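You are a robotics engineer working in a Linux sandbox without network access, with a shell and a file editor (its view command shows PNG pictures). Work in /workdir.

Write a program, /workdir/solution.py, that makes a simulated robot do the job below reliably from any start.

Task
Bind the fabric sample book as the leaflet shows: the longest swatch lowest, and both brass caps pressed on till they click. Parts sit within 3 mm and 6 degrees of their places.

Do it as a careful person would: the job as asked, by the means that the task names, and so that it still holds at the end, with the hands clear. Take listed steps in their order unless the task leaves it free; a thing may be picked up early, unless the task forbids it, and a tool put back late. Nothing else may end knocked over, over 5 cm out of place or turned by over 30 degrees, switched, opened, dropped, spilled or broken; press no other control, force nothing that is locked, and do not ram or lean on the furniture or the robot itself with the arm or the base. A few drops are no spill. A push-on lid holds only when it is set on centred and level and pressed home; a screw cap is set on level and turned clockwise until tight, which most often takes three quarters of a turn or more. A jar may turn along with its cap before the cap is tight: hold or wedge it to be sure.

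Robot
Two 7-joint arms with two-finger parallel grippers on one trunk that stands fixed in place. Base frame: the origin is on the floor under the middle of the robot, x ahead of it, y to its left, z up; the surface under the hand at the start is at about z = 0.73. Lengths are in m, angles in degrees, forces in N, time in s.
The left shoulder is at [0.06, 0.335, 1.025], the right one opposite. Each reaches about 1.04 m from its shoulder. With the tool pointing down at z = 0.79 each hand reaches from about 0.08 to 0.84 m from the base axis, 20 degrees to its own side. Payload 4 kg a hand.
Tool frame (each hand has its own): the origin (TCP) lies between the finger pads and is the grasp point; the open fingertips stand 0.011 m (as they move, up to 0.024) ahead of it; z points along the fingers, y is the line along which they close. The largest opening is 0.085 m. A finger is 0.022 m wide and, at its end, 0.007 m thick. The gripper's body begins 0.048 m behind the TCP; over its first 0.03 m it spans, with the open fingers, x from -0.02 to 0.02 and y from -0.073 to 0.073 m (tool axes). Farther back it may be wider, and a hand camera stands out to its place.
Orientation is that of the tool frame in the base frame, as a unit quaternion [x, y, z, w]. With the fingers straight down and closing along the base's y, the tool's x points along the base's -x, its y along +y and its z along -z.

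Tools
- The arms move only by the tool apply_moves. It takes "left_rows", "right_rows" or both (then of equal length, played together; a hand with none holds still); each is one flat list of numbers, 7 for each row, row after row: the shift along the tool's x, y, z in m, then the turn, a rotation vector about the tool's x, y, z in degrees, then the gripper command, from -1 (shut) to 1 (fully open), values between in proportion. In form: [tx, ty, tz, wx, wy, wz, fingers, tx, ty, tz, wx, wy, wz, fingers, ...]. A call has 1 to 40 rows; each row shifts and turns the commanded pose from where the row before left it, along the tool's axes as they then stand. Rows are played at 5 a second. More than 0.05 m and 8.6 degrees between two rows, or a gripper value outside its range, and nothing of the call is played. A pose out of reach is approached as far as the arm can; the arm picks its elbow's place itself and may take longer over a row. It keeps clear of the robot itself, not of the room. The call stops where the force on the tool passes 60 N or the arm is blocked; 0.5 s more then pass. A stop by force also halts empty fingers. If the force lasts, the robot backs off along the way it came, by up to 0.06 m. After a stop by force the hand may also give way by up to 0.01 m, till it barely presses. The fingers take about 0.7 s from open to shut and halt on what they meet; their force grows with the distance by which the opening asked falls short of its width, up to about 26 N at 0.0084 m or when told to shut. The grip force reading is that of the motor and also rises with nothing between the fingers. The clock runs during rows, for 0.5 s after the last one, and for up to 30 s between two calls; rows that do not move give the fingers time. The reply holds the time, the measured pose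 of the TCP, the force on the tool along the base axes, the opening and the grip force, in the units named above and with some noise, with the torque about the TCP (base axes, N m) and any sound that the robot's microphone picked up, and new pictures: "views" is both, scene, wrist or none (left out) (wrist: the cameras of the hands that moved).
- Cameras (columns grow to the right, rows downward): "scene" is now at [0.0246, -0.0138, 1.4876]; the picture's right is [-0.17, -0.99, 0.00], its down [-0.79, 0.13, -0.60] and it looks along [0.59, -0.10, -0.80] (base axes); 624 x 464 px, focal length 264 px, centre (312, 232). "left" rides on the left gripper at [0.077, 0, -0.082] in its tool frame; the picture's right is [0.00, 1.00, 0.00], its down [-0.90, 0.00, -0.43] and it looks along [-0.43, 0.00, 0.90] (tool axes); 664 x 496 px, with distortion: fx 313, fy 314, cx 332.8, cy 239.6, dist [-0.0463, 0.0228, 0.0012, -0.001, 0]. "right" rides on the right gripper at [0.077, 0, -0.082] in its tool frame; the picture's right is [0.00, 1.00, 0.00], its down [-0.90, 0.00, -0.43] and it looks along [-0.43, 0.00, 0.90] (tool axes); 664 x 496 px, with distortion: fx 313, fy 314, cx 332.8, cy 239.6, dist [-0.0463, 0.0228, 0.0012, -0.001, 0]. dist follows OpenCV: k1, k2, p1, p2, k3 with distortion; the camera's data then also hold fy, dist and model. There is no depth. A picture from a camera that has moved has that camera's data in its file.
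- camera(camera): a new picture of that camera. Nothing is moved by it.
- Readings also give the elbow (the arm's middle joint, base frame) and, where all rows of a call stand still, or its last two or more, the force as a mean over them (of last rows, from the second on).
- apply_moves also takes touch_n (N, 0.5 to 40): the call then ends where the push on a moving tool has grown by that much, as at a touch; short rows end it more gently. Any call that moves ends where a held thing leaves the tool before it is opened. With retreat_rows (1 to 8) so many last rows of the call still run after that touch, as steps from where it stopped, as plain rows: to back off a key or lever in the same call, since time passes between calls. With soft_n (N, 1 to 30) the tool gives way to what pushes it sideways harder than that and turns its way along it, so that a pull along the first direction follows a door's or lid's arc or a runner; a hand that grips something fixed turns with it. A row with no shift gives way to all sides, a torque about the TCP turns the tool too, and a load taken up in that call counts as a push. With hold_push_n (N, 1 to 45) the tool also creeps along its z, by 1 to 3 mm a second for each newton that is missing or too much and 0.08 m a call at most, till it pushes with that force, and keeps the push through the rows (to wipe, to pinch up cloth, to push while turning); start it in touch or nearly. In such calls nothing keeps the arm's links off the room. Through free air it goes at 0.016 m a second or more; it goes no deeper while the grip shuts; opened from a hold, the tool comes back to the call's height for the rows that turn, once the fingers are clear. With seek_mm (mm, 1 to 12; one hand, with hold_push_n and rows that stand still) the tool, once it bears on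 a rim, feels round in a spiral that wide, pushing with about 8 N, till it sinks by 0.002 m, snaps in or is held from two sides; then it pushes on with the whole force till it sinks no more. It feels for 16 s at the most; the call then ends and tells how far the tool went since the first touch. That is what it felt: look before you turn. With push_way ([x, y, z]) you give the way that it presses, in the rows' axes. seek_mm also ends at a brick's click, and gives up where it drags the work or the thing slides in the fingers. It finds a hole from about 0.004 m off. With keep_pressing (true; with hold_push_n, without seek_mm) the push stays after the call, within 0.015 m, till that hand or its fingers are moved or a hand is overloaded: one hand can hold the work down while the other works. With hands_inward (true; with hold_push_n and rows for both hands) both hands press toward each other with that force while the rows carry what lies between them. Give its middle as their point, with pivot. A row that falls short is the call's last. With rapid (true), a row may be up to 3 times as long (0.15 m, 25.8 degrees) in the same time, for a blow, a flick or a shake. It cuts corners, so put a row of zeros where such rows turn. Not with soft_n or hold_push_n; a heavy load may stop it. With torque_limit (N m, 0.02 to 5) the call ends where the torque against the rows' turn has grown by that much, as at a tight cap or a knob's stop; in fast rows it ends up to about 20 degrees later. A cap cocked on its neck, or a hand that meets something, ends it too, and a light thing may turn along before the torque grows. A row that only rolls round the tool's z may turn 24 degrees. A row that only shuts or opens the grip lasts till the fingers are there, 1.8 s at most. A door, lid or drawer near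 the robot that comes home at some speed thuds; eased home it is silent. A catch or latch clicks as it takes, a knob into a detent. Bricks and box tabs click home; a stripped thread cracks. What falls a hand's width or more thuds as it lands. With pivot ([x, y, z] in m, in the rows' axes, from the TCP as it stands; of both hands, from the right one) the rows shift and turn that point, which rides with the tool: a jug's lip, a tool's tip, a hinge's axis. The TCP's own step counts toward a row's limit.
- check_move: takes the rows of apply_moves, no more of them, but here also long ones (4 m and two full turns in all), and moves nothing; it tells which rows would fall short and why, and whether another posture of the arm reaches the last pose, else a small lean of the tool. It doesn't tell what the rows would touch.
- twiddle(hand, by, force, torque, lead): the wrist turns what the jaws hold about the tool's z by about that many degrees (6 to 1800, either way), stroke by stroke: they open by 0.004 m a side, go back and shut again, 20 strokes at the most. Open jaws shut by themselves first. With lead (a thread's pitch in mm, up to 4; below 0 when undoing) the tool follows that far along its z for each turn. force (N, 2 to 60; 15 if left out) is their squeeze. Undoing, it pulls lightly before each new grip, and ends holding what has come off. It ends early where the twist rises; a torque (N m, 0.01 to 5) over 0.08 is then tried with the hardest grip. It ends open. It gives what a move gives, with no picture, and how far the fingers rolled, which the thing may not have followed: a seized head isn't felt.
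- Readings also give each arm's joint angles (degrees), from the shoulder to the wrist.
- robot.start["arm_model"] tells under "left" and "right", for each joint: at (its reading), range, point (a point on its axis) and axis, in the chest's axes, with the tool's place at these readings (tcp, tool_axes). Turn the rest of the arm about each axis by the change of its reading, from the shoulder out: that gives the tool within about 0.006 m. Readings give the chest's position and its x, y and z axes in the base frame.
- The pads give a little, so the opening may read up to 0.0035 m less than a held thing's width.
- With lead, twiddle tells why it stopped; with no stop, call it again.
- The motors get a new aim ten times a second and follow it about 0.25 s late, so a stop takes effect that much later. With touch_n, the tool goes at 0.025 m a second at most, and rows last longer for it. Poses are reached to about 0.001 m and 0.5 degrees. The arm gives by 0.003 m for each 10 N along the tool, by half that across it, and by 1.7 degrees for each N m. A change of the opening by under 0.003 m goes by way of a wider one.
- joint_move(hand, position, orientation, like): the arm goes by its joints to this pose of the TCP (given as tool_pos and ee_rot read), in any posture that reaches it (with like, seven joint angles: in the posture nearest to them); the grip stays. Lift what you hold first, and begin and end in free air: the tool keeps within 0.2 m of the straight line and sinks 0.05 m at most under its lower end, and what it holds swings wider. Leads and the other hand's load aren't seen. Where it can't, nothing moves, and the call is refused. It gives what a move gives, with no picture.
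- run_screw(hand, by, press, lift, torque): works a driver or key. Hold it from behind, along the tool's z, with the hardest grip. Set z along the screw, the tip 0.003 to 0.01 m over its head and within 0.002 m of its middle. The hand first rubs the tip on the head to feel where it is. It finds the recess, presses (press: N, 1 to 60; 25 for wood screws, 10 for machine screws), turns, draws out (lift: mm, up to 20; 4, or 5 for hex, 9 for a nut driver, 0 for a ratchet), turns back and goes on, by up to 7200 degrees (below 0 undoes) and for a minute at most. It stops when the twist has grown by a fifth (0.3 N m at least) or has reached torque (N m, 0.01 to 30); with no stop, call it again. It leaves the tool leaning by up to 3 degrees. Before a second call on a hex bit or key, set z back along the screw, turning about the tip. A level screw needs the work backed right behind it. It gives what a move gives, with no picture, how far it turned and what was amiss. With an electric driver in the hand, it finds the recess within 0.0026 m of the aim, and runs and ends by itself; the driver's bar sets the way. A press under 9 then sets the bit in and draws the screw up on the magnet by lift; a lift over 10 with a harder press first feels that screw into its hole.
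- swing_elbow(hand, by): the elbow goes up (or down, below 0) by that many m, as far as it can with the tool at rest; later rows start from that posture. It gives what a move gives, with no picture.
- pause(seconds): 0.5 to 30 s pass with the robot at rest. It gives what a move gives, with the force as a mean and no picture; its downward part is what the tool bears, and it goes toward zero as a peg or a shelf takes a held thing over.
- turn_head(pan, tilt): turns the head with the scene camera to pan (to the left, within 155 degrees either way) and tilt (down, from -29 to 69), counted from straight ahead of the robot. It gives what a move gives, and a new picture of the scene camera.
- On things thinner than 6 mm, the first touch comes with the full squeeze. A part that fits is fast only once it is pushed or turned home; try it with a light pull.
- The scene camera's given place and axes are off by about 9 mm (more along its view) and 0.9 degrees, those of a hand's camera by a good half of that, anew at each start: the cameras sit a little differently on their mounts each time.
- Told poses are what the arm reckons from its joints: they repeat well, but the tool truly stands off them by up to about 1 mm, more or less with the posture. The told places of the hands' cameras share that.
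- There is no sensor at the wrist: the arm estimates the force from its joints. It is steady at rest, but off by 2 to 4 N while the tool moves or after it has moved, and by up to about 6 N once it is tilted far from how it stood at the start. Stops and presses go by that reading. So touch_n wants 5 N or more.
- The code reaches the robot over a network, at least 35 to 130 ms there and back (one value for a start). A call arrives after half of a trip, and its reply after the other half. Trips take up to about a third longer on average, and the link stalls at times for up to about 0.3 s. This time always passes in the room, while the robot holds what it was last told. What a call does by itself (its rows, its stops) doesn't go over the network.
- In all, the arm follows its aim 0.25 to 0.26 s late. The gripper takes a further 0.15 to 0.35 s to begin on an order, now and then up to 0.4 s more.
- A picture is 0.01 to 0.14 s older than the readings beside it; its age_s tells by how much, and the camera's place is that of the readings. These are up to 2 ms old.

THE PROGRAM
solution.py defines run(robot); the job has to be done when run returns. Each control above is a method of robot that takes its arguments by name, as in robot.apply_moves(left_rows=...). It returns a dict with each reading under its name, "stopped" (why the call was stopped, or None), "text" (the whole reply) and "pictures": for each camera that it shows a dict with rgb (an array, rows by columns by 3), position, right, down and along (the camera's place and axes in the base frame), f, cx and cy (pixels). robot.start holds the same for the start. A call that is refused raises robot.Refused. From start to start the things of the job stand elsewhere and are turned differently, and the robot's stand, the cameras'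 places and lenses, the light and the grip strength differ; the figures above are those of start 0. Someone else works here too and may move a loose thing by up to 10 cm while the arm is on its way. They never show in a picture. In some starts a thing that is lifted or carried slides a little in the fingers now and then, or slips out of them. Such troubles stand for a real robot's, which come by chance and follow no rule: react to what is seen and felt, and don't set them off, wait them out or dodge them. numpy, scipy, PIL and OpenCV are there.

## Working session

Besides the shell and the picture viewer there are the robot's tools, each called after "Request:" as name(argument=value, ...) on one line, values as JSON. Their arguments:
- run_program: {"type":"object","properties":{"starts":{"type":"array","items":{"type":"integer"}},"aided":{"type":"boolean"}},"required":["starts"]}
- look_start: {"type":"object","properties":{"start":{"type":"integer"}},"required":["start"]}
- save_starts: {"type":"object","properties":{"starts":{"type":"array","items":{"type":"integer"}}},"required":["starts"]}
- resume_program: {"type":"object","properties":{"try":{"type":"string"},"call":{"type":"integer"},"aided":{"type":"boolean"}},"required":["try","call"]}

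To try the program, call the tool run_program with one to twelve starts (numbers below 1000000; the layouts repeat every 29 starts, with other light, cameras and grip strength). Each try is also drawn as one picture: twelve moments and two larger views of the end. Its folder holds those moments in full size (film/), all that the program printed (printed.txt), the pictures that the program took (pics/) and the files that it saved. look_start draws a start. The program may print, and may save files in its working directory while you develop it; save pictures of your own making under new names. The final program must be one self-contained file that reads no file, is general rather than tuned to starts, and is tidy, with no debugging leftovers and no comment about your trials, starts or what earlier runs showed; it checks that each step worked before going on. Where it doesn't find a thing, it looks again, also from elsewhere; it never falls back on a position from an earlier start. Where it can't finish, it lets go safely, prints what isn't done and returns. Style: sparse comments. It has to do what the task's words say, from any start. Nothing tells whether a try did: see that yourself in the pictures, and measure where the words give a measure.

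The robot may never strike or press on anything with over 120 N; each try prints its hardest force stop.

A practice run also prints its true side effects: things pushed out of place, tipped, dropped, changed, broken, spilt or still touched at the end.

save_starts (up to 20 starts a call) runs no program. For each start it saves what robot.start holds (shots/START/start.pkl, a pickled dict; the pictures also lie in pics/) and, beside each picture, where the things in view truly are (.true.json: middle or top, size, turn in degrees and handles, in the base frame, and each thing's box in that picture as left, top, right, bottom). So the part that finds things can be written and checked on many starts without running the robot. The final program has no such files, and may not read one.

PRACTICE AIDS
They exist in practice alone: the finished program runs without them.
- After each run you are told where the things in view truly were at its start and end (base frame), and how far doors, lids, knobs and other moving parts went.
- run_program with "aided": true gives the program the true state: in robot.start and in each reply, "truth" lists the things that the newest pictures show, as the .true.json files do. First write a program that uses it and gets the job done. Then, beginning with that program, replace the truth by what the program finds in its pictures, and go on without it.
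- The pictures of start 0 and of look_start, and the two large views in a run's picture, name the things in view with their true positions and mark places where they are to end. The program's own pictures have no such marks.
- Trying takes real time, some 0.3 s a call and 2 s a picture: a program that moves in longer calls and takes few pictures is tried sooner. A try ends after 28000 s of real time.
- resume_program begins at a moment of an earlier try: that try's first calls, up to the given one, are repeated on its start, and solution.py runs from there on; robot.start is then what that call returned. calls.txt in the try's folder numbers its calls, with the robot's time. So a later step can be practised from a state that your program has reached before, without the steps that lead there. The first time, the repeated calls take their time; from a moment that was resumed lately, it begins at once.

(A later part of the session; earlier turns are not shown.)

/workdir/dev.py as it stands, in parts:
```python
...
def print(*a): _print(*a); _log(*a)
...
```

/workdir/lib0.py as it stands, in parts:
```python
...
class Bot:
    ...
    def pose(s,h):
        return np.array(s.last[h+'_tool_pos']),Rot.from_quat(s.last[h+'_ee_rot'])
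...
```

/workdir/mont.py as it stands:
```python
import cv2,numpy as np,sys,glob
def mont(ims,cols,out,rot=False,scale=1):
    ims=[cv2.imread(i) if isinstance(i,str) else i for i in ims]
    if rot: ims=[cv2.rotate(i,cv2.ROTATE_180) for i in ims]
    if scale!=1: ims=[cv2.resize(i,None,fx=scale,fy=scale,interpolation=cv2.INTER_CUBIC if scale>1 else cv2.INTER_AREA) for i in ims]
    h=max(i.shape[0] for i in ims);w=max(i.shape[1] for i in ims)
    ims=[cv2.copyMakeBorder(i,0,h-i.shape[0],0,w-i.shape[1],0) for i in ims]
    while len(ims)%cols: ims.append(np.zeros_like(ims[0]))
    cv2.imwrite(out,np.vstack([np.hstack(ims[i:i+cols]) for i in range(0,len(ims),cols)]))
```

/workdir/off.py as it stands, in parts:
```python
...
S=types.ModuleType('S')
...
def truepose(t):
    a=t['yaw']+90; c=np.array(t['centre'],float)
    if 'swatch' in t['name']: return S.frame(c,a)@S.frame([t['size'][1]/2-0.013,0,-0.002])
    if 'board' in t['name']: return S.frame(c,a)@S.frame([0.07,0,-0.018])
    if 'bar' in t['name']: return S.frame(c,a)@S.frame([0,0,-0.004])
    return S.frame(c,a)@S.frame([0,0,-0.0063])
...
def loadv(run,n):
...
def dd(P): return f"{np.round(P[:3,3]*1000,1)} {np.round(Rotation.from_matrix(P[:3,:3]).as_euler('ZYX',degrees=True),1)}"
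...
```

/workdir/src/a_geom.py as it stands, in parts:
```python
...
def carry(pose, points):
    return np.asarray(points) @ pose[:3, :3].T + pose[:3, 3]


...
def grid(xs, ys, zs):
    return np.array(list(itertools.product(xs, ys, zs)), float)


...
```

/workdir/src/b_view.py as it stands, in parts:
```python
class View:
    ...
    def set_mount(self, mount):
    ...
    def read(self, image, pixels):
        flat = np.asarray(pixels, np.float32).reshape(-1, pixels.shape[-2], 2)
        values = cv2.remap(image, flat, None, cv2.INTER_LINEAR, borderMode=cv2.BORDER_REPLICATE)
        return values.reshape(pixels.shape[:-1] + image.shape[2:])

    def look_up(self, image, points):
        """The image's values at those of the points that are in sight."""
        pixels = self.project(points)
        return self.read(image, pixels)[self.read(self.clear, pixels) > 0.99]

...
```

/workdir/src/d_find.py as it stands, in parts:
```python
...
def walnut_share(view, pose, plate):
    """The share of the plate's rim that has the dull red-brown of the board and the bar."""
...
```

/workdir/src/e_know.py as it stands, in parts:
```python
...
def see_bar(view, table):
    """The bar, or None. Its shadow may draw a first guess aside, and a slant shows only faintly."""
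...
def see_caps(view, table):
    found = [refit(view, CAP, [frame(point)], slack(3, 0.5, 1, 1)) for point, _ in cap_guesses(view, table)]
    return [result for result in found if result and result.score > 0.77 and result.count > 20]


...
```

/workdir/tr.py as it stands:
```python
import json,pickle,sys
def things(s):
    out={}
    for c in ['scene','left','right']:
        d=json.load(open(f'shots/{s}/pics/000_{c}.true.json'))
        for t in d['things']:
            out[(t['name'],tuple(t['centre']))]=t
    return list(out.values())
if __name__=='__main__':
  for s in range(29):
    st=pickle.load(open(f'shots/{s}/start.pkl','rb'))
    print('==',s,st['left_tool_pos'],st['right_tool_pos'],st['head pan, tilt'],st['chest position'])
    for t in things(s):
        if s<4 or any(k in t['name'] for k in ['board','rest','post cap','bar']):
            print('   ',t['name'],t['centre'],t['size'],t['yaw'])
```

```bash
cd /workdir && cat src/h_job.py; cat dev.py
```

```text
class Binder:
    def __init__(self, robot):
        self.hands = [Hand(robot, "left"), Hand(robot, "right")]
        self.hand, self.calibrated = self.hands[0], []
        self.board = None
        self.lying, self.homes = {}, {}
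        self.stack, self.capped = [], set()
        self.grasp, self.tried = None, []

    def bind(self):
        self.survey()
        for part in LAYERS:
            self.insist(f"put the {part.name} on the posts", self.lay, part)
            self.stack.append(part)
        for index in range(len(HOLES)):
            self.insist("press a cap on till it clicks", self.cap, index)
        self.finish()

    def insist(self, what, step, subject):
        self.tried = []
        for attempt in range(8):
            try:
                return step(subject, attempt)
            except Trouble as trouble:
                print(f"Trying again to {what}: {trouble}.")
                self.make_safe()
        raise Trouble(f"could not {what}")

    def use(self, hand):
        for other in self.hands:
            if other is not hand:
                other.park()
        self.hand = hand
        return hand

    def finish(self):
        self.make_safe()
        with contextlib.suppress(Trouble):
            if self.board is not None:
                self.hand.travel(self.hand.viewpoint(self.board[:3, 3], 0.38, 0, 40), within=0.01)

    # Finding things

    def survey(self):
        for hand in self.hands:
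            hand.park()
        for hand in self.hands:
            self.use(hand)
            views, sights, solved = self.look_round(hand)
            self.adopt(hand, views, *solved)
            self.calibrated.append(hand)
            self.adopt(hand, views, *(calibrate(sights, self.touch_board(hand), 0.2 * MM) or solved))
        self.homes = {part: poses[0] for part, poses in self.lying.items() if poses}

    def look_round(self, hand):
        """Views the headers on this arm's side from enough directions to calibrate its camera."""
        views, sights = [], []
        for index, (heading, lean, distance) in enumerate(SURVEY + SURVEY):
            headers = np.array([pose[:3, 3] for _, pose in sights])
            if len(headers) > 1:
                side = headers[headers[:, 1] * hand.outward > (headers[:, 1] * hand.outward).max() - 0.12]
                middle = (side.min(0) + side.max(0)) / 2
            else:
                middle = np.array([0.6, (0.05, 0.2, -0.1)[index % 3] * hand.outward, hand.table])
            heading *= hand.outward
            pose = hand.viewpoint(carry(frame(middle, heading), [-0.06, 0, 0]), distance, heading, lean)
            if hand.strain(pose) < 1:
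                hand.travel(pose, 0.0)
                views.append(hand.look())
                sights += [(views[-1], found.pose) for _, found in see_swatches(views[-1], hand.table)]
                solved = len(views) > 5 and calibrate(sights, hand.table, 5 * MM)
                if solved:
                    return views, sights, solved
        raise Trouble("the swatches were not found")

    def adopt(self, hand, views, mount, white, table):
        hand.mount, hand.white, hand.table = mount, white, table
        for view in views:
            view.white = white
            view.set_mount(mount)
            self.take_in(view, [BOARD, BAR, CAP] + SWATCHES)

    def touch_board(self, hand):
        """The table's height as this arm feels it on the empty board."""
        felt = [hand.table]
        for _ in range(3):
            if self.board is None:
                self.search(BOARD)
            self.look_at_book()
            pose = self.pressing_pose(self.use(hand), carry(self.board, [-0.09, 0, 0]), 0)
            hand.travel(pose, 0.0)
            touched = hand.feel(shifted(pose, -UP * 8 * MM)) > 1.5 * MM
            height = hand.lowest(hand.pose) + BOARD.low
            hand.rise()
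            if touched and min(abs(height - other) for other in felt) < 2.5 * MM:
                return height
            felt += [height] if touched else []
        return hand.table

    def take_in(self, view, parts):
        """Notes where the view shows these parts, and gives those that it shows."""
        table, seen = self.hand.table, []
        if BOARD in parts:
            for found in sorted(see_boards(view, table, self.capped), key=lambda item: item.score)[-1:]:
                self.board = found.pose
                seen.append(BOARD)
        sights = [(CAP, found) for found in see_caps(view, table)] if CAP in parts else []
        sights += [(BAR, see_bar(view, table))] if BAR in parts else []
        wanted = [part for part in parts if part in SWATCHES]
        if wanted:
            sights += see_swatches(view, table)
        if len(wanted) == 1:
            sights.append((wanted[0], see_fallen_swatch(view, table, wanted[0])))
        for part, found in sorted((sight for sight in sights if sight[1]), key=lambda sight: sight[1].score):
            if part not in self.stack and not self.is_of_book(view, part, found.pose):
                self.remember(part, levelled(view, found.pose, table))
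                seen.append(part)
        return seen

    def is_of_book(self, view, part, pose):
        """Whether a sight is really one of the posts, of a cap on them, or of the board's end."""
        if self.board is None or part in SWATCHES:
            return False
        if part is BAR:
            return pose[2, 3] < self.board[2, 3] and abs(carry(inverse(self.board), pose[:3, 3])[1]) < 0.02 \
                and BOARD.back < carry(inverse(self.board), pose[:3, 3])[0] < BOARD.front
        posts = carry(self.board, np.vstack([HOLES + UP * z for z in np.linspace(0, POST_HEIGHT, 7)]))
        return min(np.linalg.norm(view.raised(pose[:3, 3] + UP * CAP.half, post[2]) - post) for post in posts) < 7 * MM

    def remember(self, part, pose):
        others = [other for other in self.lying.get(part, []) if gap(other, pose) > 12 * MM] if part is CAP else []
        self.lying[part] = [pose] + others

    def forget(self, part, pose):
        self.lying[part] = [other for other in self.lying.get(part, []) if gap(other, pose) > 12 * MM]

    def search(self, part):
        """Looks for the part, first around the working hand, then over the whole bench."""
        here = carry(self.hand.pose, [0, 0, 0]) * [1, 1, 0]
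        spots = [(here * [0, 1, 0] + [np.clip(here[0], 0.45, 0.70), 0, 0], 0.27)]
        spots += [(spot, 0.28) for spot in sorted(grid((0.47, 0.66), (-0.24, 0, 0.24), [0]), key=lambda s: np.linalg.norm(s - here))]
        for heading, lean in ((0, 25), (50, 20), (-50, 20)):
            for spot, distance in spots:
                poses = [(hand, hand.viewpoint(spot + UP * hand.table, distance, heading, lean)) for hand in self.calibrated]
                hand, pose = min(poses, key=lambda item: item[0].strain(item[1]) + 0.5 * (item[0] is not self.hand))
                if hand.strain(pose) < 1:
                    self.use(hand).travel(pose, 0.085)
                    if part in self.take_in(hand.look(), [part, BOARD]):
                        return
        raise Trouble(f"the {part.name} was not found")

    def find_posts(self, view, capped=None):
        found = fit_posts(view, self.board, self.capped if capped is None else capped)
        if found:
            tips = view.raised(carry(found.pose, UP * POST_HEIGHT), self.hand.table - BOARD.low + POST_HEIGHT)
            self.board = frame(tips - UP * POST_HEIGHT, yaw_of(found.pose))
        return found is not None

    def view_of_book(self):
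        poses = [(hand, hand.viewpoint(carry(self.board, [-0.012, 0, 0.03]), 0.16, heading, lean))
                 for hand in self.calibrated for heading in (yaw_of(self.board), 0) for lean in (22, 32, 42)]
        hand, pose = min(poses, key=lambda item: 3 * item[0].strain(item[1]) + (item[0] is not self.hand))
        self.use(hand).travel(pose, 0.07)
        return hand.look()

    def look_at_book(self):
        """A view of the posts from above, wherever the board now is."""
        for _ in range(3):
            view = self.view_of_book()
            if self.find_posts(view):
                return view
            if not self.take_in(view, [BOARD]):
                self.search(BOARD)
        raise Trouble("the posts were not found")

    # Picking up and putting down

    def seat(self, index=None):
        """Where the next layer, or the cap of this post, belongs."""
        return self.board @ frame(UP * sum(part.high for part in self.stack) + (0 if index is None else HOLES[index]))

    def obstacles(self, pose):
        points = [rim_points(part, other) for part, poses in self.lying.items() for other in poses if gap(other, pose) > 1e-6]
        points.append(rim_points(BOARD, self.board))
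        for level, part in enumerate(self.stack):
            points.append(rim_points(part, self.board @ frame(UP * level * SWATCHES[0].high)))
        for hole, z in itertools.product(HOLES, (0.02, 0.035, 0.052)):
            points.append(carry(self.board, hole + circle(0.005, 6) + UP * z))
        return np.vstack(points)

    def plan(self, part, pose, seats):
        home = self.homes.get(part)
        disturbed = home is None or gap(home, pose) > 6 * MM or tilt_of(pose) > 0
        return choose_grasp(self.hands, part, pose, seats, self.obstacles(pose), disturbed, self.tried)

    def approach(self, part, seats):
        """Goes over the part until a fresh picture shows it where the grasp expects it."""
        for _ in range(6):
            if not self.lying.get(part):
                self.search(part)
            pose = self.lying[part][0]
            grasp = self.plan(part, pose, seats)
            hand = self.use(grasp.hand)
            hand.travel(grasp.tool, grasp.opening)
            view = hand.look()
            self.forget(part, pose)
            guesses = [shifted(pose, view.raised(pose[:3, 3], pose[2, 3] + rise) - pose[:3, 3])
                       for rise in ([0] if part is CAP else [0, 0.006, -0.006, 0.012, -0.012])]
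            found = refit(view, part, guesses, slack(3, 0.5, 1, 1) if part is CAP else slack(3, 4, 1 if part is BAR else 4, 3))
            if not found or found.score < (0.6 if part is BAR else 0.7):
                self.take_in(view, [part])
                continue
            seen = levelled(view, found.pose, hand.table)
            self.remember(part, seen)
            if gap(seen, pose) < 4 * MM and angle_between(seen, pose) < 4:
                change = seen @ inverse(pose)
                return grasp._replace(lying=change @ grasp.lying, tool=change @ grasp.tool)
        raise Trouble(f"the {part.name} could not be made out from close by")

    def fetch(self, part, seats):
        grasp = self.grasp = self.approach(part, seats)
        hand = grasp.hand
        hand.move(shifted(grasp.tool, UP * 22 * MM), 1 * MM, 0.02)
        self.tried.append(grasp.tool)
        if hand.feel(grasp.tool) > 4 * MM:
            raise Trouble(f"the fingers met something beside the {part.name}")
        hand.set_fingers(2 * part.half - 4 * MM if part in SWATCHES else 0.0)
        if not hand.grips(part) or hand.width > 2 * part.half + 2.5 * MM:
            hand.set_fingers(grasp.opening)
            raise Trouble(f"the fingers did not get the {part.name}")
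        hand.load, hand.held = part, inverse(hand.pose) @ grasp.lying
        self.forget(part, grasp.lying)
        self.tried.pop()

    def see_load(self, view):
        """Measures how the part now sits in the fingers; it may have slid along them or tipped."""
        hand, part = self.hand, self.hand.load
        pivot = frame([0, 0, finger_reach(hand.width) - 8 * MM])
        slides = sorted(grid((0, -0.006, 0.006, -0.012, 0.012), (0, -12, 12, -25, 25), (0, -0.006, 0.006)),
                        key=lambda slide: np.linalg.norm(slide * [1, 0.0005, 1]))
        guesses = [view.tool @ pivot @ frame([x, 0, z], turn=Rotation.from_euler("y", pitch, degrees=True))
                   @ inverse(pivot) @ hand.held for x, pitch, z in slides]
        found = refit(view, part, guesses, slack(3, 1, 2, 1) if part is CAP else slack(3, 3, 2 if part is BAR else 5, 2))
        if not found:
            raise Trouble(f"the {part.name} was not seen in the fingers")
        before, hand.held = hand.held, inverse(view.tool) @ found.pose
        view.paint(view.clear, carry(found.pose, corners_of(part)))
        return gap(before, hand.held), angle_between(before, hand.held)

    def carrying(self, pose):
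        """The tool's pose that brings its load to this pose; a slight tilt is left as it is."""
        hand = self.hand
        tool = pose @ inverse(hand.held)
        heading, lean, roll = hand.angles(tool)
        turn = frame(turn=attitude(heading, lean, np.sign(roll) * max(abs(roll) - 3, 0)))
        return shifted(turn, pose[:3, 3] - carry(turn, hand.held[:3, 3]))

    def set_down(self, pose):
        """Lowers the load onto the level of this pose, opens and rises."""
        hand, part = self.hand, self.hand.load
        tool = self.carrying(pose)
        tool = shifted(tool, UP * (pose[2, 3] + 1 * MM - hand.lowest(tool)))
        if hand.feel(tool, 9) > 5 * MM:
            hand.wriggle()
            hand.feel(tool, 9)
        hand.let_go(2 * part.half + (6 if part is CAP else 12) * MM)
        hand.rise()

    def make_safe(self):
        """Puts back what the hand holds, and lifts the hand clear."""
        hand = self.hand
        try:
            if hand.load:
                part, place = hand.load, self.grasp.lying
                if tilt_of(place) > 0:
                    place = self.homes.get(part, frame(place[:3, 3], yaw_of(place)))
                hand.travel(self.carrying(place))
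                self.set_down(place)
                self.remember(part, place)
            hand.rise()
        except Trouble as trouble:
            print(f"While making room: {trouble}.")

    # Binding

    def line_up(self, seat_of):
        """Stops short of the posts, where one picture shows both them and the load, then goes over them."""
        hand = self.hand
        for _ in range(4):
            expected = seat_of()
            hand.travel(self.carrying(expected @ frame([-0.03, 0, 0])))
            view = hand.look()
            _, tipped = self.see_load(view)
            if not self.find_posts(view):
                if not self.take_in(view, [BOARD]):
                    self.make_safe()
                    self.search(BOARD)
                    raise Trouble("the board had moved")
            elif tipped < 8 and gap(expected, seat_of()) < 6 * MM:
                over = frame([*seat_of()[:2, 3], self.board[2, 3] + POST_HEIGHT + 5 * MM], yaw_of(seat_of()))
                hand.move(self.carrying(over), 0.6 * MM, 0.02)
                return over
        raise Trouble(f"the {hand.load.name} could not be lined up with the posts")

    def enter(self, seat_of, depth):
        """Lowers the load until the posts are in it."""
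        hand = self.hand
        for _ in range(4):
            over = self.line_up(seat_of)
            hand.feel(self.carrying(shifted(over, -UP * (5 * MM + depth))), 9)
            before = hand.held
            slid, tipped = self.see_load(hand.look())
            if slid < 2 * MM and tipped < 4:
                hand.held = before
            off = (hand.pose @ hand.held - over)[:3, 3]
            if np.linalg.norm(off[:2]) < 2.2 * MM or off[2] < -8 * MM:
                return
            print(f"The {hand.load.name} missed the post; lining it up again.")
        raise Trouble(f"the {hand.load.name} did not go onto the post")

    def misfit(self, view, part):
        """How far the part stands above its seat on the posts; None if it is not on them."""
        seat = self.seat()
        found = refit(view, part, [shifted(seat, UP * rise) for rise in (0, 0.006, 0.012, 0.02)], slack(2, 4, 4, 2))
        if not found:
            return None
        off = inverse(seat) @ found.pose
        return off[2, 3] if np.linalg.norm(off[:2, 3]) < 2.5 * MM and abs(yaw_of(off)) < 4 else None

    def is_seated(self, part):
        """Looks whether the part lies on the stack, and feels if that is in doubt."""
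        view = self.view_of_book()
        if not self.find_posts(view):
            if part in self.take_in(view, [part]):
                return False
            view = self.look_at_book()
        rise = self.misfit(view, part)
        if rise is None:
            self.take_in(view, [part])
            return False
        if rise > 2.5 * MM:
            rise = self.push(carry(self.seat(), [-0.02 if part is not BAR else 0, 0, part.high]), rise, 8)
        return rise < 2.5 * MM

    def lay(self, part, attempt):
        if attempt and not self.lying.get(part) and self.is_seated(part):
            return
        self.fetch(part, [self.seat()])
        self.enter(self.seat, 7 * MM)
        self.set_down(self.seat())
        if not self.is_seated(part):
            raise Trouble("it does not lie on the stack")

    def pressing_pose(self, hand, point, heading):
        """The shut fingers, as upright as the arm's reach allows, with their lowest edge on the point."""
        poses = []
        for lean in range(0, 46, 5):
            turn = frame(turn=attitude(heading, lean))
            poses.append(shifted(turn, point - carry(turn, [-0.011 * min(lean / 5, 0.9), 0, finger_reach(0)])))
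        return min(poses, key=lambda pose: hand.strain(pose) + hand.angles(pose)[1] / 100)

    def push(self, point, rise, force):
        """Presses on the point with shut fingers; gives how far above it they stayed."""
        hand = self.hand
        pose = self.pressing_pose(hand, point, wrap(yaw_of(self.board), 180))
        hand.travel(pose, 0.0)
        hand.move(shifted(pose, UP * (rise + 5 * MM)), 0.7 * MM, 0.02)
        hand.feel(pose)
        hand.press(force)
        rise = hand.lowest(hand.pose) - point[2]
        hand.rise()
        return rise

    def has_cap(self, index):
        """Looks whether a cap sits on this post."""
        self.capped = self.capped - {index}
        for _ in range(2):
            view = self.view_of_book()
            for capped in (self.capped | {index}, self.capped):
                if self.find_posts(view, capped):
                    self.capped = capped
                    self.take_in(view, [CAP])
                    return index in capped
            if not self.take_in(view, [BOARD]):
                self.search(BOARD)
        raise Trouble("the posts were not found")

    def cap(self, index, attempt):
        def seat_of():
            return frame(self.seat(index)[:3, 3], wrap(yaw_of(self.board), 180))

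        if not (attempt and self.has_cap(index)):
            self.fetch(CAP, [seat_of()])
            hand = self.hand
            for each in self.hands:
                each.clicked = False
            self.enter(seat_of, 5 * MM)
            hand.press(15)
            hand.let_go(2 * CAP.half + 6 * MM)
            hand.rise()
        for force in (20, 28, 36):
            if not self.has_cap(index):
                raise Trouble("the cap is not on its post")
            if any(hand.clicked for hand in self.hands):
                return
            self.push(carry(seat_of(), UP * CAP.high), 3 * MM, force)
        raise Trouble("no click was heard")


# How an arm looks at the swatches first: heading, lean and the camera's distance.
SURVEY = [(0, 25, 0.36), (-80, 15, 0.27), (-35, 38, 0.24), (0, 12, 0.22), (40, 30, 0.30), (80, 20, 0.25),
          (0, 40, 0.28), (-55, 10, 0.32), (25, 10, 0.26)]


def run(robot):
    binder = Binder(robot)
    try:
        binder.bind()
        print("The book is bound.")
    except Trouble as trouble:
        print(f"Not finished: {trouble}.")
        binder.finish()


# ---- development logging ----
import pickle as _pk, time as _tm
_T = {"n": 0, "truth": {}}
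_LOG = open("log.txt", "w", buffering=1)
_print = print
def _log(*a): _print(*a, file=_LOG)
def print(*a): _print(*a); _log(*a)
def _d(P):
    return f"{np.round(P[:3, 3] * 1000, 1)} {np.round(rotation(P).as_euler('ZYX', degrees=True), 1)}"
class _Robot:
    def __init__(s, r): s.r = r; s.start = r.start; s.Refused = r.Refused; s.calls = 0
    def apply_moves(s, **k):
        o = s.r.apply_moves(**k); s.calls += 1
        h = "left" if "left_rows" in k else "right"
        ex = [l for l in o["text"].splitlines() if l.startswith("heard") or "short" in l]
        if o["stopped"] or ex or "hold_push_n" in k:
            _log(f"  [{s.calls}] {h} stop={'TOUCH' if 'as was asked' in (o['stopped'] or '') else (o['stopped'] or '')[:110]} {[e[:150] for e in ex]} at {o[h + '_tool_pos']} F={o[h + '_force']} w={o[h + '_gripper_width']}")
        _T["clock"] = o["clock"]
        return o
    def joint_move(s, **k):
        s.calls += 1; _log("  JOINT_MOVE", k["hand"]); return s.r.joint_move(**k)
    def camera(s, **k):
        o = s.r.camera(**k); s.calls += 1; _T["last"] = o.get("truth", []); _T["call"] = s.calls
        for t in _T["last"]:
            old = _T["truth"].setdefault(t["name"], [])
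            c = np.array(t["centre"])
            if not any(np.linalg.norm(c - q) < 0.006 for q in old):
                if len(old) >= (2 if "post cap" in t["name"] or "rest" in t["name"] else 1) and c[2] < 0.775 and "adopt" in _T: _log("  MOVED", t["name"], old[-1], "->", c, t["yaw"] + 90, t.get("tilt"))
                old.append(c)
        return o
_look = Hand.look
def look(self):
    v = _look(self); _T["n"] += 1
    import inspect
    who = inspect.stack()[1].function
    ok, jpg = cv2.imencode(".png", np.asarray(v.picture["rgb"]))
    _pk.dump(dict(pic={k: x for k, x in v.picture.items() if k != "rgb"}, png=jpg, tool=v.tool, width=v.width, mount=self.mount, white=self.white, table=self.table, truth=_T["last"], held=self.held, load=self.load and self.load.name, who=who), open(f"v{_T['n']:03d}.pkl", "wb"))
    _log(f" v{_T['n']} [{_T['call']}] {self.side} {who} t={_T['clock']}")
    return v
Hand.look = look
def _wrap(cls, name, show):
    f = getattr(cls, name)
    def g(self, *a, **k):
        r = f(self, *a, **k); _T[name] = 1; _log("   ", name, show(self, r, *a)); return r
    setattr(cls, name, g)
def _tr(key):
    return [(t["centre"], t["yaw"] + 90, t.get("tilt")) for t in _T["last"] if key.split()[-1 if "swatch" not in key else 0] in t["name"] and "leg" not in t["name"]]
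_wrap(Binder, "adopt", lambda s, r, h, v, m, w, t: f"{h.side} {np.round(m[:3]*1000,1)} {np.round(np.degrees(m[3:]),2)} table {t:.4f} known {[(p.name.split()[0], len(x)) for p, x in s.lying.items()]} board {s.board is not None and _d(s.board)}")
_wrap(Binder, "approach", lambda s, r, p, se: f"{p.name} {r.hand.side} {_d(r.lying)} ang {np.round(r.hand.angles(r.tool))} open {r.opening:.3f} back {r.back:.3f} truth {_tr(p.name)}")
_wrap(Binder, "see_load", lambda s, r, v: f"slid {r[0]*1000:.1f} tipped {r[1]:.1f} at {_d(v.tool @ s.hand.held)} truth {_tr(s.hand.load.name)}")
_wrap(Binder, "find_posts", lambda s, r, v, *a: f"{r} {a} {_d(s.board)}")
_wrap(Binder, "misfit", lambda s, r, v, p: f"{r if r is None else round(r*1000,1)}")
_wrap(Hand, "feel", lambda s, r, g, *a: f"short {r*1000:.1f} off {np.round((s.pose - g)[:2, 3]*1000, 1)}")
_wrap(Binder, "push", lambda s, r, *a: f"{r*1000:.1f}")
_sf = Hand.set_fingers
def set_fingers(self, o):
    w = self.width; _sf(self, o)
    if o < w: _log(f"    shut to {o:.4f}: {self.width}")
Hand.set_fingers = set_fingers
_run = run
def run(robot):
    np.set_printoptions(suppress=True)
    t0 = _tm.process_time(); r = _Robot(robot)
    _run(r); print("calls", r.calls, "pictures", _T["n"], "cpu", round(_tm.process_time() - t0), "clock", _T["clock"])
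```

```bash
cd /workdir && cat ed.py off.py show.py log.sh short.sh t3.py t10.py; ls runs; ls runs/* | head -80; df -h /workdir | tail -1
```

```text
def sub(p,*pairs):
    p='/workdir/'+p; s=open(p).read()
    for a,b in pairs:
        assert s.count(a)==1,(p,a,s.count(a)); s=s.replace(a,b)
    open(p,'w').write(s)
def between(p,a,b,new):
    p='/workdir/'+p; s=open(p).read(); i=s.index(a); j=s.index(b,i) if b else len(s)
    open(p,'w').write(s[:i]+new+s[j:])
import pickle,glob,numpy as np,cv2,sys,types,json
from scipy.spatial.transform import Rotation
from mont import mont
from tr import things
S=types.ModuleType('S')
exec(compile(''.join(open(f).read() for f in sorted(glob.glob('/workdir/src/[a-z]_*.py'))),'S','exec'),S.__dict__)
def startview(s,h):
    st=pickle.load(open(f'shots/{s}/start.pkl','rb'))
    return S.View(st['pictures'][h],S.frame(st[h+'_tool_pos'],turn=Rotation.from_quat(st[h+'_ee_rot'])),st[h+'_gripper_width'],np.zeros(6),np.array([.1,0,-.12]))
def oldview(f,mount=np.zeros(6)):
    o=pickle.load(open(f,'rb')); p=list(o['pictures'].values())[0]
    return S.View(p,S.frame(o['tool'][0],turn=Rotation.from_quat(o['tool'][1])),o['width'],mount)
def truepose(t):
    a=t['yaw']+90; c=np.array(t['centre'],float)
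    if 'swatch' in t['name']: return S.frame(c,a)@S.frame([t['size'][1]/2-0.013,0,-0.002])
    if 'board' in t['name']: return S.frame(c,a)@S.frame([0.07,0,-0.018])
    if 'bar' in t['name']: return S.frame(c,a)@S.frame([0,0,-0.004])
    return S.frame(c,a)@S.frame([0,0,-0.0063])
def bgr(v): return np.ascontiguousarray(v.picture['rgb'][:,:,::-1])
def overlay(v,pose,outlines,centre=None,half=30,scale=8,reach=1.5,img=None):
    im=bgr(v) if img is None else img
    c=v.project(pose[:3,3]) if centre is None else v.project(np.array(centre))
    M=np.array([[scale,0,(half-c[0])*scale],[0,scale,(half-c[1])*scale]],float)
    out=cv2.warpAffine(im,M,(2*half*scale,2*half*scale),flags=cv2.INTER_CUBIC)
    for o in outlines:
        pts,n,e,st=S.seek_edges(v,pose,o,reach*0.001)
        if not len(pts): continue
        for a,b,s in zip(v.project(S.carry(pose,pts)),e,st):
            cv2.circle(out,tuple(np.round(M@[*a,1]).astype(int)),2,(0,255,0),-1)
            if s>0.25: cv2.circle(out,tuple(np.round(M@[*b,1]).astype(int)),1,(0,0,255),-1)
    return out
def loadv(run,n):
    d=pickle.load(open((glob.glob(f'/workdir/runs/{run}/v{n:03d}.pkl')+glob.glob(f'/workdir/runs/{run}_*/v{n:03d}.pkl'))[0],'rb')); p=dict(d['pic']); p['rgb']=cv2.imdecode(d['png'],1)
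    v=S.View(p,d['tool'],d['width'],d['mount'],d.get('white',{'012_start2':np.array([.15,0,-.22]),'012_start11':np.array([.13,0,-.23])}.get(run,np.array([.11,0,-.11])))); v.d=d; return v
def part(name): return [p for p in S.LAYERS+[S.CAP,S.BOARD] if name in p.name][0]
def dd(P): return f"{np.round(P[:3,3]*1000,1)} {np.round(Rotation.from_matrix(P[:3,:3]).as_euler('ZYX',degrees=True),1)}"
np.set_printoptions(suppress=True)
from off import *
run=sys.argv[1]; ns=[int(a) for a in sys.argv[2].split(',')]; crop=len(sys.argv)>3
ims=[]
for n in ns:
    v=loadv(run,n); im=cv2.rotate(bgr(v),cv2.ROTATE_180)
    if crop: im=np.ascontiguousarray(im[110:400,150:510])
    cv2.putText(im,f"{n} {v.d['who']}",(4,16),0,0.6,(0,255,0),2); ims.append(im)
mont(ims,min(len(ims),4 if crop else 3),'v/a.png',scale=1 if crop or len(ims)<3 else 0.75)
#!/bin/bash
d=$(ls -d /workdir/runs/$1 /workdir/runs/$1_* 2>/dev/null | head -1)
sed -e 's/stopped in row [0-9]* ([a-z]* hand): //; s/the force on the tool changed by as much as was asked[^[]*/TOUCH /; s/; the commanded pose[^[]*/ /' $d/log.txt | cut -c1-${2:-170}
#!/bin/bash
for d in /workdir/runs/$1_start*; do echo "== $(basename $d): $(tail -1 $d/printed.txt) | $(grep -E 'adopt' $d/log.txt | sed -E 's/.*table ([0-9.]+).*/\1/' | tr '\n' ' ')"; grep -E "MOVED.*(board|rest|bobbin)|JOINT|push |missed|While" $d/log.txt | cut -c1-150 | head -${2:-6}; done
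from off import *
import time
from collections import Counter
C=Counter(); t0=time.time(); sc={}; FA=[]; MI=[]
K=sys.argv[1].split(',')
for s in range(29):
    T=things(s)
    for h in ('left','right'):
        v=startview(s,h); F=[]
        if 'sw' in K: F+=[(p.name.split()[0],f) for p,f in S.see_swatches(v,0.73)]
        if 'bar' in K: F+=[('bar',f) for f in [S.see_bar(v,0.73)] if f]
        if 'board' in K: F+=[('board',f) for f in S.see_boards(v,0.73)]
        if 'post cap' in K: F+=[('post cap',f) for f in S.see_caps(v,0.73)]
        used=set()
        for t in T:
            k=t['name'].split()[0] if 'swatch' in t['name'] else ([x for x in('bar','board','post cap') if x in t['name']] or [None])[0]
            if k is None or not(k in K or ('swatch' in t['name'] and 'sw' in K)): continue
            P=truepose(t); per={'bar':180,'post cap':1}.get(k,360)
            m=[i for i,(n,f) in enumerate(F) if n==k and np.linalg.norm((f.pose-P)[:2,3])<0.025 and abs(S.wrap(S.yaw_of(f.pose)-S.yaw_of(P),per))<15]
            box={'board':S.grid((-.158,.018),(-.035,.035),[0,0.05]),'bar':S.grid((-.014,.014),(-.03,.03),[0]),'post cap':S.grid((-.014,.014),(-.014,.014),[0])}.get(k,S.grid((-0.04,0.013),(-.03,.03),[0]))
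            vis=len(v.look_up(v.brass,S.carry(P,box)))==len(box)
            C[k,'vis']+=vis
            if m: used|=set(m); C[k,'ok']+=1; sc.setdefault(k,[]).append(F[m[0]][1].score)
            elif vis: MI.append((s,h,k,v.project(P[:3,3]).astype(int)))
        for i,(n,f) in enumerate(F):
            if i not in used: FA.append((s,h,n,v.project(f.pose[:3,3]).astype(int),round(f.score,2)))
print(dict(C),time.time()-t0)
for k,a in sc.items(): print(k,np.round(np.percentile(a,[0,10,50]),2),end=' ')
print('\nmiss',len(MI),'false',len(FA))
ims=[]
for tag,L in (('M',MI),('F',FA)):
  for e in L[:20]:
    im=cv2.copyMakeBorder(bgr(startview(e[0],e[1])),60,60,60,60,0); u,w=np.clip(e[3],0,[663,495])+60
    c=cv2.resize(im[w-50:w+50,u-50:u+50],None,fx=2,fy=2); cv2.putText(c,f'{tag} {e[0]}{e[1][0]} {e[2]} {e[4] if tag=="F" else ""}',(2,14),0,0.5,(0,255,0),1); ims.append(c)
if ims: mont(ims,8,'v/a.png')
from off import *
import time
run=sys.argv[1]; p=part(sys.argv[2]); ims=[]
for n in map(int,sys.argv[3].split(',')):
    v=loadv(run,n); t0=time.time()
    f=S.see_bar(v,v.d['table']) if p is S.BAR else S.see_fallen_swatch(v,v.d['table'],p)
    print(n,round(time.time()-t0,1),f and (dd(f.pose),round(f.score,2),f.count),[(t['centre'],t['yaw']+90,t.get('tilt')) for t in v.d['truth'] if sys.argv[2] in t['name']])
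    if f: ims.append(overlay(v,f.pose,[S.outline_of(p)],half=90,scale=2))
if ims: mont(ims,4,'v/a.png')
002_start1
004_start0
005_start0
006_start0
007_start0
008_start0
009_start0
010_start0
011_start0
012_start1
012_start10
012_start11
012_start2
012_start3
012_start4
013_start13
013_start14
013_start17
013_start19
013_start2
013_start20
013_start24
013_start5
013_start6
013_start7
013_start8
013_start9
014_start12
014_start14
014_start15
014_start16
014_start18
014_start19
014_start21
014_start22
014_start23
014_start25
014_start8
014_start9
runs/002_start1:
pics

runs/004_start0:
bar.pkl
board.pkl
board2.pkl
calls.txt
cap.pkl
cap2.pkl
film
film.png
leaf0.pkl
leaf1.pkl
leaf2.pkl
leaf3.pkl
leaf4.pkl
pics
pink.pkl
printed.txt
solution.py

runs/005_start0:
calls.txt
film
film.png
o0.pkl
o1.pkl
o10.pkl
o11.pkl
o12.pkl
o13.pkl
o14.pkl
o15.pkl
o16.pkl
o2.pkl
o3.pkl
o4.pkl
o5.pkl
o6.pkl
o7.pkl
o8.pkl
o9.pkl
pics
printed.txt
solution.py

runs/006_start0:
calls.txt
film
film.png
pics
printed.txt
solution.py

runs/007_start0:
blue_0.pkl
blue_1.pkl
blue_2.pkl
blue_3.pkl
blue_4.pkl
blue_5.pkl
blue_6.pkl
calls.txt
film
film.png
green_0.pkl
green_1.pkl
green_2.pkl
green_3.pkl
green_4.pkl
green_5.pkl
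green_6.pkl
grey_0.pkl
grey_1.pkl
grey_2.pkl
grey_3.pkl
grey_4.pkl
grey_5.pkl
grey_6.pkl
/dev/vda        252G  3.8G   78G   5% /
```

```bash
cd /workdir && python show.py 014_start8 13,14,3 && ./log.sh 014_start8 | head -50
```

```text
 v1 [4] left look_round t=14.9
 v2 [6] left look_round t=18.7
 v3 [8] left look_round t=22.1
 v4 [10] left look_round t=24.8
 v5 [12] left look_round t=27.5
 v6 [14] left look_round t=31.3
    adopt left [ 7.1  5.1 -9.9] [ 0.31 -0.23  0.43] table 0.7309 known [('red', 1), ('clamp', 1), ('teal', 1), ('green', 1), ('blue', 1), ('post', 1), ('yellow', 1), ('pi
 v7 [16] left view_of_book t=46.4
    find_posts True () [ 701.9 -106.5  742.9] [-1.3  0.   0. ]
  [18] left stop=TOUCH [] at [0.6173, -0.104, 0.7675] F=[0.6, -0.4, 0.6] w=0.0
    feel short 6.8 off [-0.2  0.5]
    adopt left [ 7.1  5.1 -9.9] [ 0.31 -0.23  0.43] table 0.7309 known [('red', 1), ('clamp', 1), ('teal', 1), ('green', 1), ('blue', 1), ('post', 1), ('yellow', 1), ('pi
 v8 [22] right look_round t=71.1
 v9 [24] right look_round t=74.9
 v10 [26] right look_round t=78.4
 v11 [28] right look_round t=81.1
 v12 [30] right look_round t=83.7
 v13 [32] right look_round t=88.7
    adopt right [-0.9  3.6 -6.3] [-0.34  0.72 -0.27] table 0.7293 known [('red', 1), ('clamp', 1), ('teal', 1), ('green', 1), ('blue', 1), ('post', 2), ('yellow', 1), ('p
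 v14 [34] right view_of_book t=104.6
    find_posts True () [ 703.1 -107.9  741.3] [-0.5  0.   0. ]
  [36] right stop=TOUCH [] at [0.613, -0.1082, 0.7659] F=[-1.1, -0.6, 2.2] w=0.0
    feel short 8.2 off [-0.1 -1. ]
    adopt right [-0.9  3.6 -6.3] [-0.34  0.72 -0.27] table 0.7293 known [('red', 1), ('clamp', 1), ('teal', 1), ('green', 1), ('blue', 1), ('post', 2), ('yellow', 1), ('p
 v15 [39] right approach t=124.1
    approach blue swatch right [ 698.6 -186.5  741.3] [0.2 0.  0. ] ang [ 0. 20.  0.] open 0.060 back 0.015 truth [([0.632, -0.186, 0.744], 0.0, 0)]
    feel short 0.4 off [-0.2 -0.3]
    shut to 0.0460: 0.05
  [43] right stop=the held thing left the tool [] at [0.6822, -0.1868, 0.8228] F=[-0.4, 0.6, 0.0] w=0.0456
Trying again to put the blue swatch on the posts: the blue swatch slipped out of the fingers.
 v16 [45] right view_of_book t=132.8
    find_posts True () [ 703.  -107.5  741.3] [-0.4  0.   0. ]
    misfit None
 v17 [47] right approach t=134.8
    approach blue swatch right [ 698.6 -186.9  741.3] [0.3 0.  0. ] ang [ 0. 20.  0.] open 0.060 back 0.015 truth [([0.632, -0.187, 0.744], 0.0, 0)]
    feel short 0.2 off [-0. -0.]
    shut to 0.0460: 0.05
 v18 [53] right line_up t=142.2
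    see_load slid 0.7 tipped 2.5 at [ 673.3 -107.1  802.7] [-0.2 -2.5 -1.2] truth [([0.606, -0.106, 0.805], -1.0, 1)]
    find_posts True () [ 703.2 -107.8  741.3] [-0.8  0.   0. ]
    feel short -0.3 off [-0.1 -0. ]
 v19 [59] right enter t=147.9
    see_load slid 0.7 tipped 3.5 at [ 702.9 -107.6  781.3] [-1.1  3.4 -0.2] truth [([0.636, -0.106, 0.788], -1.0, 2)]
    feel short 0.1 off [ 0.3 -0. ]
  MOVED blue twill swatch [ 0.636 -0.106  0.788] -> [ 0.637 -0.106  0.744] -1.0 0
 v20 [64] right view_of_book t=154.0
    find_posts True () [ 703.5 -108.5  741.3] [-0.7  0.   0. ]
    misfit 1.3
 v21 [67] left approach t=160.4
    approach yellow swatch left [665.8  85.3 742.9] [2.4 0.  0. ] ang [ 2. 20. -0.] open 0.066 back 0.015 truth [([0.609, 0.082, 0.744], 3.0, 0)]
```

View /workdir/v/a.png

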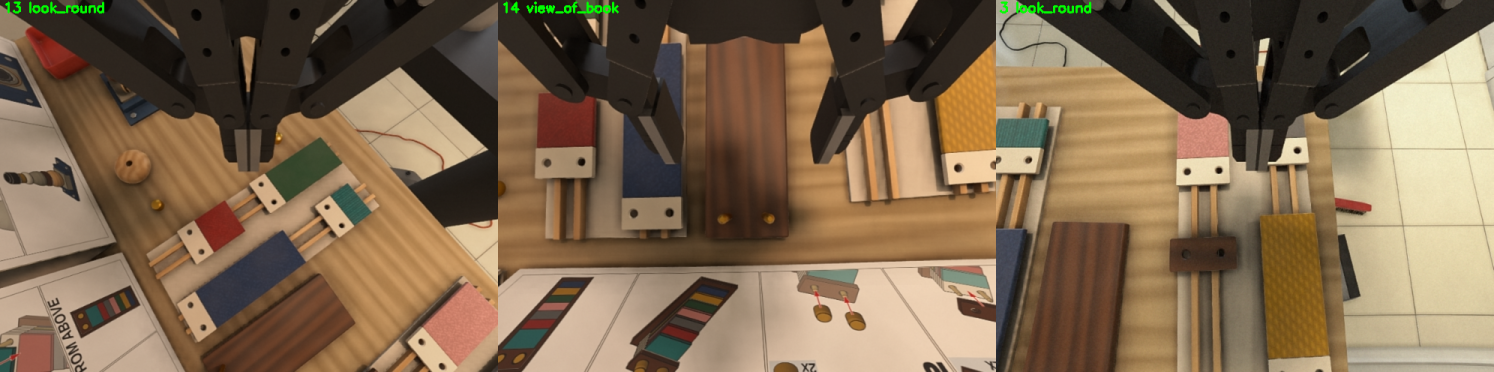

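```bash
cd /workdir && cat > t11.py <<'E'
from off import *
import os,time,re
from multiprocessing import Pool
def final_mounts(run):
    m={}
    for f in sorted(glob.glob(f'runs/{run}/v*.pkl')):
        d=pickle.load(open(f,'rb'))
        if d['who']!='look_round':
            side='left' if d['pic'].get('name','')=='left' else None
    return m
def job(run):
    out=[]; log=open(f'runs/{run}/log.txt').read()
    L=re.findall(r' v(\d+) \[\d+\] (\w+) (\w+)',log); M={}
    for n,side,who in L:
        if who!='look_round' and side not in M:
            d=loadv(run,int(n)).d; M[side]=(d['mount'],d.get('white'),d['table'])
    for n,side,who in L:
        if who not in('look_round','search') or side not in M: continue
        v=loadv(run,int(n)); v.set_mount(M[side][0])
        if M[side][1] is not None: v.white=M[side][1]
        T=v.d['truth']
        b=S.see_bar(v,M[side][2]); caps=S.see_caps(v,M[side][2])
        for k,f in [('bar',b)]*(b is not None)+[('post cap',c) for c in caps]:
            ok=any(np.linalg.norm(truepose(t)[:3,3]-f.pose[:3,3])<0.012 for t in T if k in t['name'])
            mid=None
            if k=='bar':
                pts=S.grid(np.linspace(-.01,.01,5),(-.007,0,.007),[.008]); c=v.look_up(v.colour,S.carry(f.pose,pts))
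                rim=v.look_up(v.colour,S.carry(f.pose,S.grid(np.linspace(-.01,.01,5),(-.025,.025),[.008])))
                if len(c):
                    red,yel=-np.diff(c-v.white,axis=1).T; mid=float(np.mean((red-yel>0.03)&(red-yel<0.35)&(red>0.1)&(red<0.6)))
            out.append((run,int(n),k,ok,round(f.score,2),f.count,mid,round(S.walnut_share(v,f.pose,S.BAR),2),f.pose))
    return out
if __name__=='__main__':
    runs=[os.path.basename(d) for d in sorted(glob.glob('runs/01[34]_*'))]
    with Pool(2) as p: R=sum(p.map(job,runs),[])
    pickle.dump(R,open('v/t11.pkl','wb'))
    for k in('bar','post cap'):
        g=[r for r in R if r[2]==k and r[3]]
        print(k,len(g),'score',np.percentile([r[4] for r in g],[0,5,25,50]))
        if k=='bar': print(' mid',np.percentile([r[6] for r in g if r[6] is not None],[0,5,25,50]),'rim',np.percentile([r[7] for r in g],[0,5,25,50]))
        F=[r for r in R if r[2]==k and not r[3]]; print(' false',len(F))
        for r in F[:45]: print('  ',r[:2],r[4:8],dd(r[8]))
E
time python t11.py
```

```text
bar 159 score [0.61 0.66 0.75 0.81]
 mid [0.33333333 1.         1.         1.        ] rim [0.56 1.   1.   1.  ]
 false 27
   ('013_start19', 18) (0.81, 80, 1.0, 1.0) [703.  159.2 754.2] [-0.  -0.  -0.1]
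   ('013_start19', 34) (0.8, 80, 1.0, 1.0) [704.2 156.3 757. ] [ 0.2 -0.  -0.1]
   ('013_start19', 41) (0.85, 80, 1.0, 1.0) [703.  159.4 753.6] [ 0.7 -0.  -0.1]
   ('013_start19', 48) (0.71, 80, 1.0, 1.0) [703.5 158.1 758.2] [-179.7    0.1   -0.1]
   ('013_start19', 57) (0.79, 80, 1.0, 1.0) [704.4 156.4 756.8] [ 0.3 -0.  -0.1]
   ('013_start19', 64) (0.81, 80, 1.0, 1.0) [703.  159.6 754. ] [ 0.3  0.  -0.1]
   ('013_start19', 66) (0.68, 80, 1.0, 1.0) [704.  156.8 755.1] [ 0.1  0.  -0.1]
   ('013_start19', 71) (0.74, 80, 1.0, 1.0) [703.9 157.7 758.6] [-179.7    0.    -0.2]
   ('013_start19', 72) (0.64, 80, 1.0, 1.0) [703.4 156.8 757.1] [0.3 0.1 0.1]
   ('013_start19', 80) (0.78, 80, 1.0, 1.0) [704.1 156.7 757.3] [ 0.1  0.  -0.1]
   ('013_start19', 87) (0.78, 80, 1.0, 0.94) [702.9 159.5 754.1] [-0.1 -0.  -0. ]
   ('013_start19', 88) (0.72, 80, 1.0, 1.0) [703.4 159.5 754.4] [-179.8   -0.1   -0.1]
   ('013_start19', 89) (0.65, 80, 1.0, 0.94) [703.7 157.  756. ] [-0.1  0.1 -0.1]
   ('013_start19', 103) (0.76, 80, 1.0, 1.0) [704.2 156.7 757. ] [-179.8   -0.     0.1]
   ('013_start19', 110) (0.76, 80, 1.0, 1.0) [703.1 155.1 761.4] [ 0.3 -0.   0.1]
   ('013_start19', 112) (0.66, 80, 1.0, 1.0) [703.3 157.5 756.8] [ 0.2  0.  -0.1]
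   ('013_start19', 126) (0.78, 80, 1.0, 1.0) [704.3 156.3 757.6] [ 0.4  0.  -0.1]
   ('013_start19', 141) (0.64, 80, 1.0, 1.0) [703.4 157.  756.5] [0.3 0.1 0.1]
   ('013_start19', 149) (0.76, 80, 1.0, 1.0) [704.  156.5 757.3] [ 0.2  0.  -0.1]
   ('013_start19', 156) (0.78, 80, 1.0, 1.0) [703.1 159.4 754. ] [-180.    0.    0.]
   ('013_start19', 163) (0.79, 80, 1.0, 1.0) [703.1 160.6 753.5] [-179.9    0.1    0.1]
   ('013_start19', 164) (0.72, 78, 1.0, 1.0) [703.7 160.9 754.4] [0.6 0.1 0.1]
   ('013_start19', 172) (0.8, 80, 1.0, 1.0) [704.3 156.7 757.4] [ 0.4  0.  -0.1]
   ('013_start6', 6) (0.66, 80, 1.0, 1.0) [640.2 140.2 755.5] [-0.7 -0.  -0. ]
   ('013_start8', 164) (0.61, 80, 1.0, 0.56) [582.6  -1.  756. ] [2.5 0.1 0.1]
   ('014_start25', 9) (0.62, 80, 0.0, 0.56) [912.5 -99.5 741.1] [89.4  0.   0.1]
   ('014_start8', 13) (0.61, 80, 0.2, 0.89) [ 798.3 -258.6  737.8] [84.6  0.   0.1]
post cap 332 score [0.78 0.84 0.91 0.95]
 false 56
   ('013_start17', 34) (0.9, 23, None, 0.0) [883.9  21.7 730. ] [0. 0. 0.]
   ('013_start19', 79) (0.78, 32, None, 0.0) [ 556.7 -195.6  730. ] [-0.   0.   0.1]
   ('013_start19', 87) (0.79, 32, None, 0.0) [ 614.9 -213.1  730. ] [-0. -0.  0.]
   ('013_start19', 101) (0.79, 32, None, 0.0) [ 614.7 -213.9  730. ] [0.  0.  0.1]
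   ('013_start19', 170) (0.78, 32, None, 0.0) [ 614.7 -213.7  730. ] [-0.  0.  0.]
   ('013_start8', 20) (0.95, 32, None, 0.0) [ 675.4 -324.3  730. ] [ 0.  -0.1 -0. ]
   ('013_start8', 25) (0.79, 27, None, 0.0) [834.1 -68.9 730. ] [0. 0. 0.]
   ('013_start8', 25) (0.95, 32, None, 0.0) [ 675.2 -324.3  730. ] [ 0.  -0.1 -0. ]
   ('013_start8', 26) (0.82, 32, None, 0.0) [ 834.4 -108.3  730. ] [0. 0. 0.]
   ('013_start8', 27) (0.8, 32, None, 0.0) [836.9 -34.8 730. ] [0. 0. 0.]
   ('013_start8', 32) (0.84, 32, None, 0.0) [826.8 -83.9 730. ] [ 0.  0. -0.]
   ('013_start8', 33) (0.88, 32, None, 0.0) [ 823.5 -115.9  730. ] [-0.   0.  -0.1]
   ('013_start8', 47) (0.96, 32, None, 0.0) [ 675.7 -324.1  730. ] [-0. -0. -0.]
   ('013_start8', 48) (0.79, 32, None, 0.0) [ 833.8 -108.   730. ] [0. 0. 0.]
   ('013_start8', 54) (0.83, 32, None, 0.0) [826.7 -80.1 730. ] [0.  0.  0.1]
   ('013_start8', 55) (0.88, 32, None, 0.0) [ 823.7 -115.7  730. ] [ 0.   0.  -0.1]
   ('013_start8', 61) (0.78, 32, None, 0.0) [834.4 -71.7 730. ] [0. 0. 0.]
   ('013_start8', 69) (0.8, 31, None, 0.0) [833.5 -72.6 730. ] [-0.   0.   0.1]
   ('013_start8', 69) (0.95, 32, None, 0.0) [ 674.9 -324.   730. ] [ 0. -0. -0.]
   ('013_start8', 70) (0.83, 32, None, 0.0) [ 834.1 -108.1  730. ] [0. 0. 0.]
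   ('013_start8', 76) (0.83, 32, None, 0.0) [826.4 -84.4 730. ] [-0.  0. -0.]
   ('013_start8', 77) (0.88, 32, None, 0.0) [ 823.  -115.1  730. ] [ 0.   0.  -0.1]
   ('013_start8', 83) (0.78, 32, None, 0.0) [833.1 -72.1 730. ] [-0.   0.   0.1]
   ('013_start8', 91) (0.86, 25, None, 0.0) [833.5 -72.3 730. ] [0. 0. 0.]
   ('013_start8', 91) (0.96, 32, None, 0.0) [ 675.3 -324.1  730. ] [ 0.  -0.1 -0. ]
   ('013_start8', 92) (0.81, 32, None, 0.0) [ 834.  -107.6  730. ] [0. 0. 0.]
   ('013_start8', 98) (0.83, 32, None, 0.0) [827.7 -83.  730. ] [ 0.  0. -0.]
   ('013_start8', 99) (0.88, 32, None, 0.0) [ 823.4 -115.9  730. ] [-0.   0.  -0.1]
   ('013_start8', 113) (0.83, 29, None, 0.0) [833.2 -72.4 730. ] [0.  0.  0.1]
   ('013_start8', 113) (0.95, 32, None, 0.0) [ 675.4 -324.4  730. ] [ 0. -0. -0.]
   ('013_start8', 114) (0.79, 32, None, 0.0) [ 832.5 -107.1  730. ] [-0.  0.  0.]
   ('013_start8', 115) (0.81, 32, None, 0.0) [837.2 -34.2 730. ] [-0.   0.1  0. ]
   ('013_start8', 120) (0.83, 32, None, 0.0) [827.9 -82.9 730. ] [ 0.  0. -0.]
   ('013_start8', 121) (0.88, 32, None, 0.0) [ 823.5 -115.8  730. ] [-0.   0.  -0.1]
   ('013_start8', 127) (0.78, 32, None, 0.0) [834.9 -71.  730. ] [0. 0. 0.]
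   ('013_start8', 135) (0.81, 29, None, 0.0) [833.4 -71.6 730. ] [0.  0.  0.1]
   ('013_start8', 135) (0.96, 32, None, 0.0) [ 675.5 -323.8  730. ] [ 0. -0. -0.]
   ('013_start8', 136) (0.79, 32, None, 0.0) [ 834.  -107.6  730. ] [-0.  0.  0.]
   ('013_start8', 142) (0.84, 32, None, 0.0) [826.1 -80.5 730. ] [-0.   0.   0.1]
   ('013_start8', 143) (0.88, 32, None, 0.0) [ 824.  -115.7  730. ] [ 0.   0.  -0.1]
   ('013_start8', 149) (0.79, 32, None, 0.0) [833.  -72.3 730. ] [-0.   0.   0.1]
   ('013_start8', 157) (0.81, 27, None, 0.0) [833.4 -71.8 730. ] [0.  0.  0.1]
   ('013_start8', 157) (0.96, 32, None, 0.0) [ 675.4 -324.   730. ] [ 0. -0. -0.]
   ('013_start8', 158) (0.81, 32, None, 0.0) [ 834.7 -108.3  730. ] [0. 0. 0.]
   ('013_start8', 164) (0.83, 32, None, 0.0) [826.6 -79.9 730. ] [-0.   0.   0.1]
real	1m24.373s
user	2m38.536s
sys	0m3.184s
```

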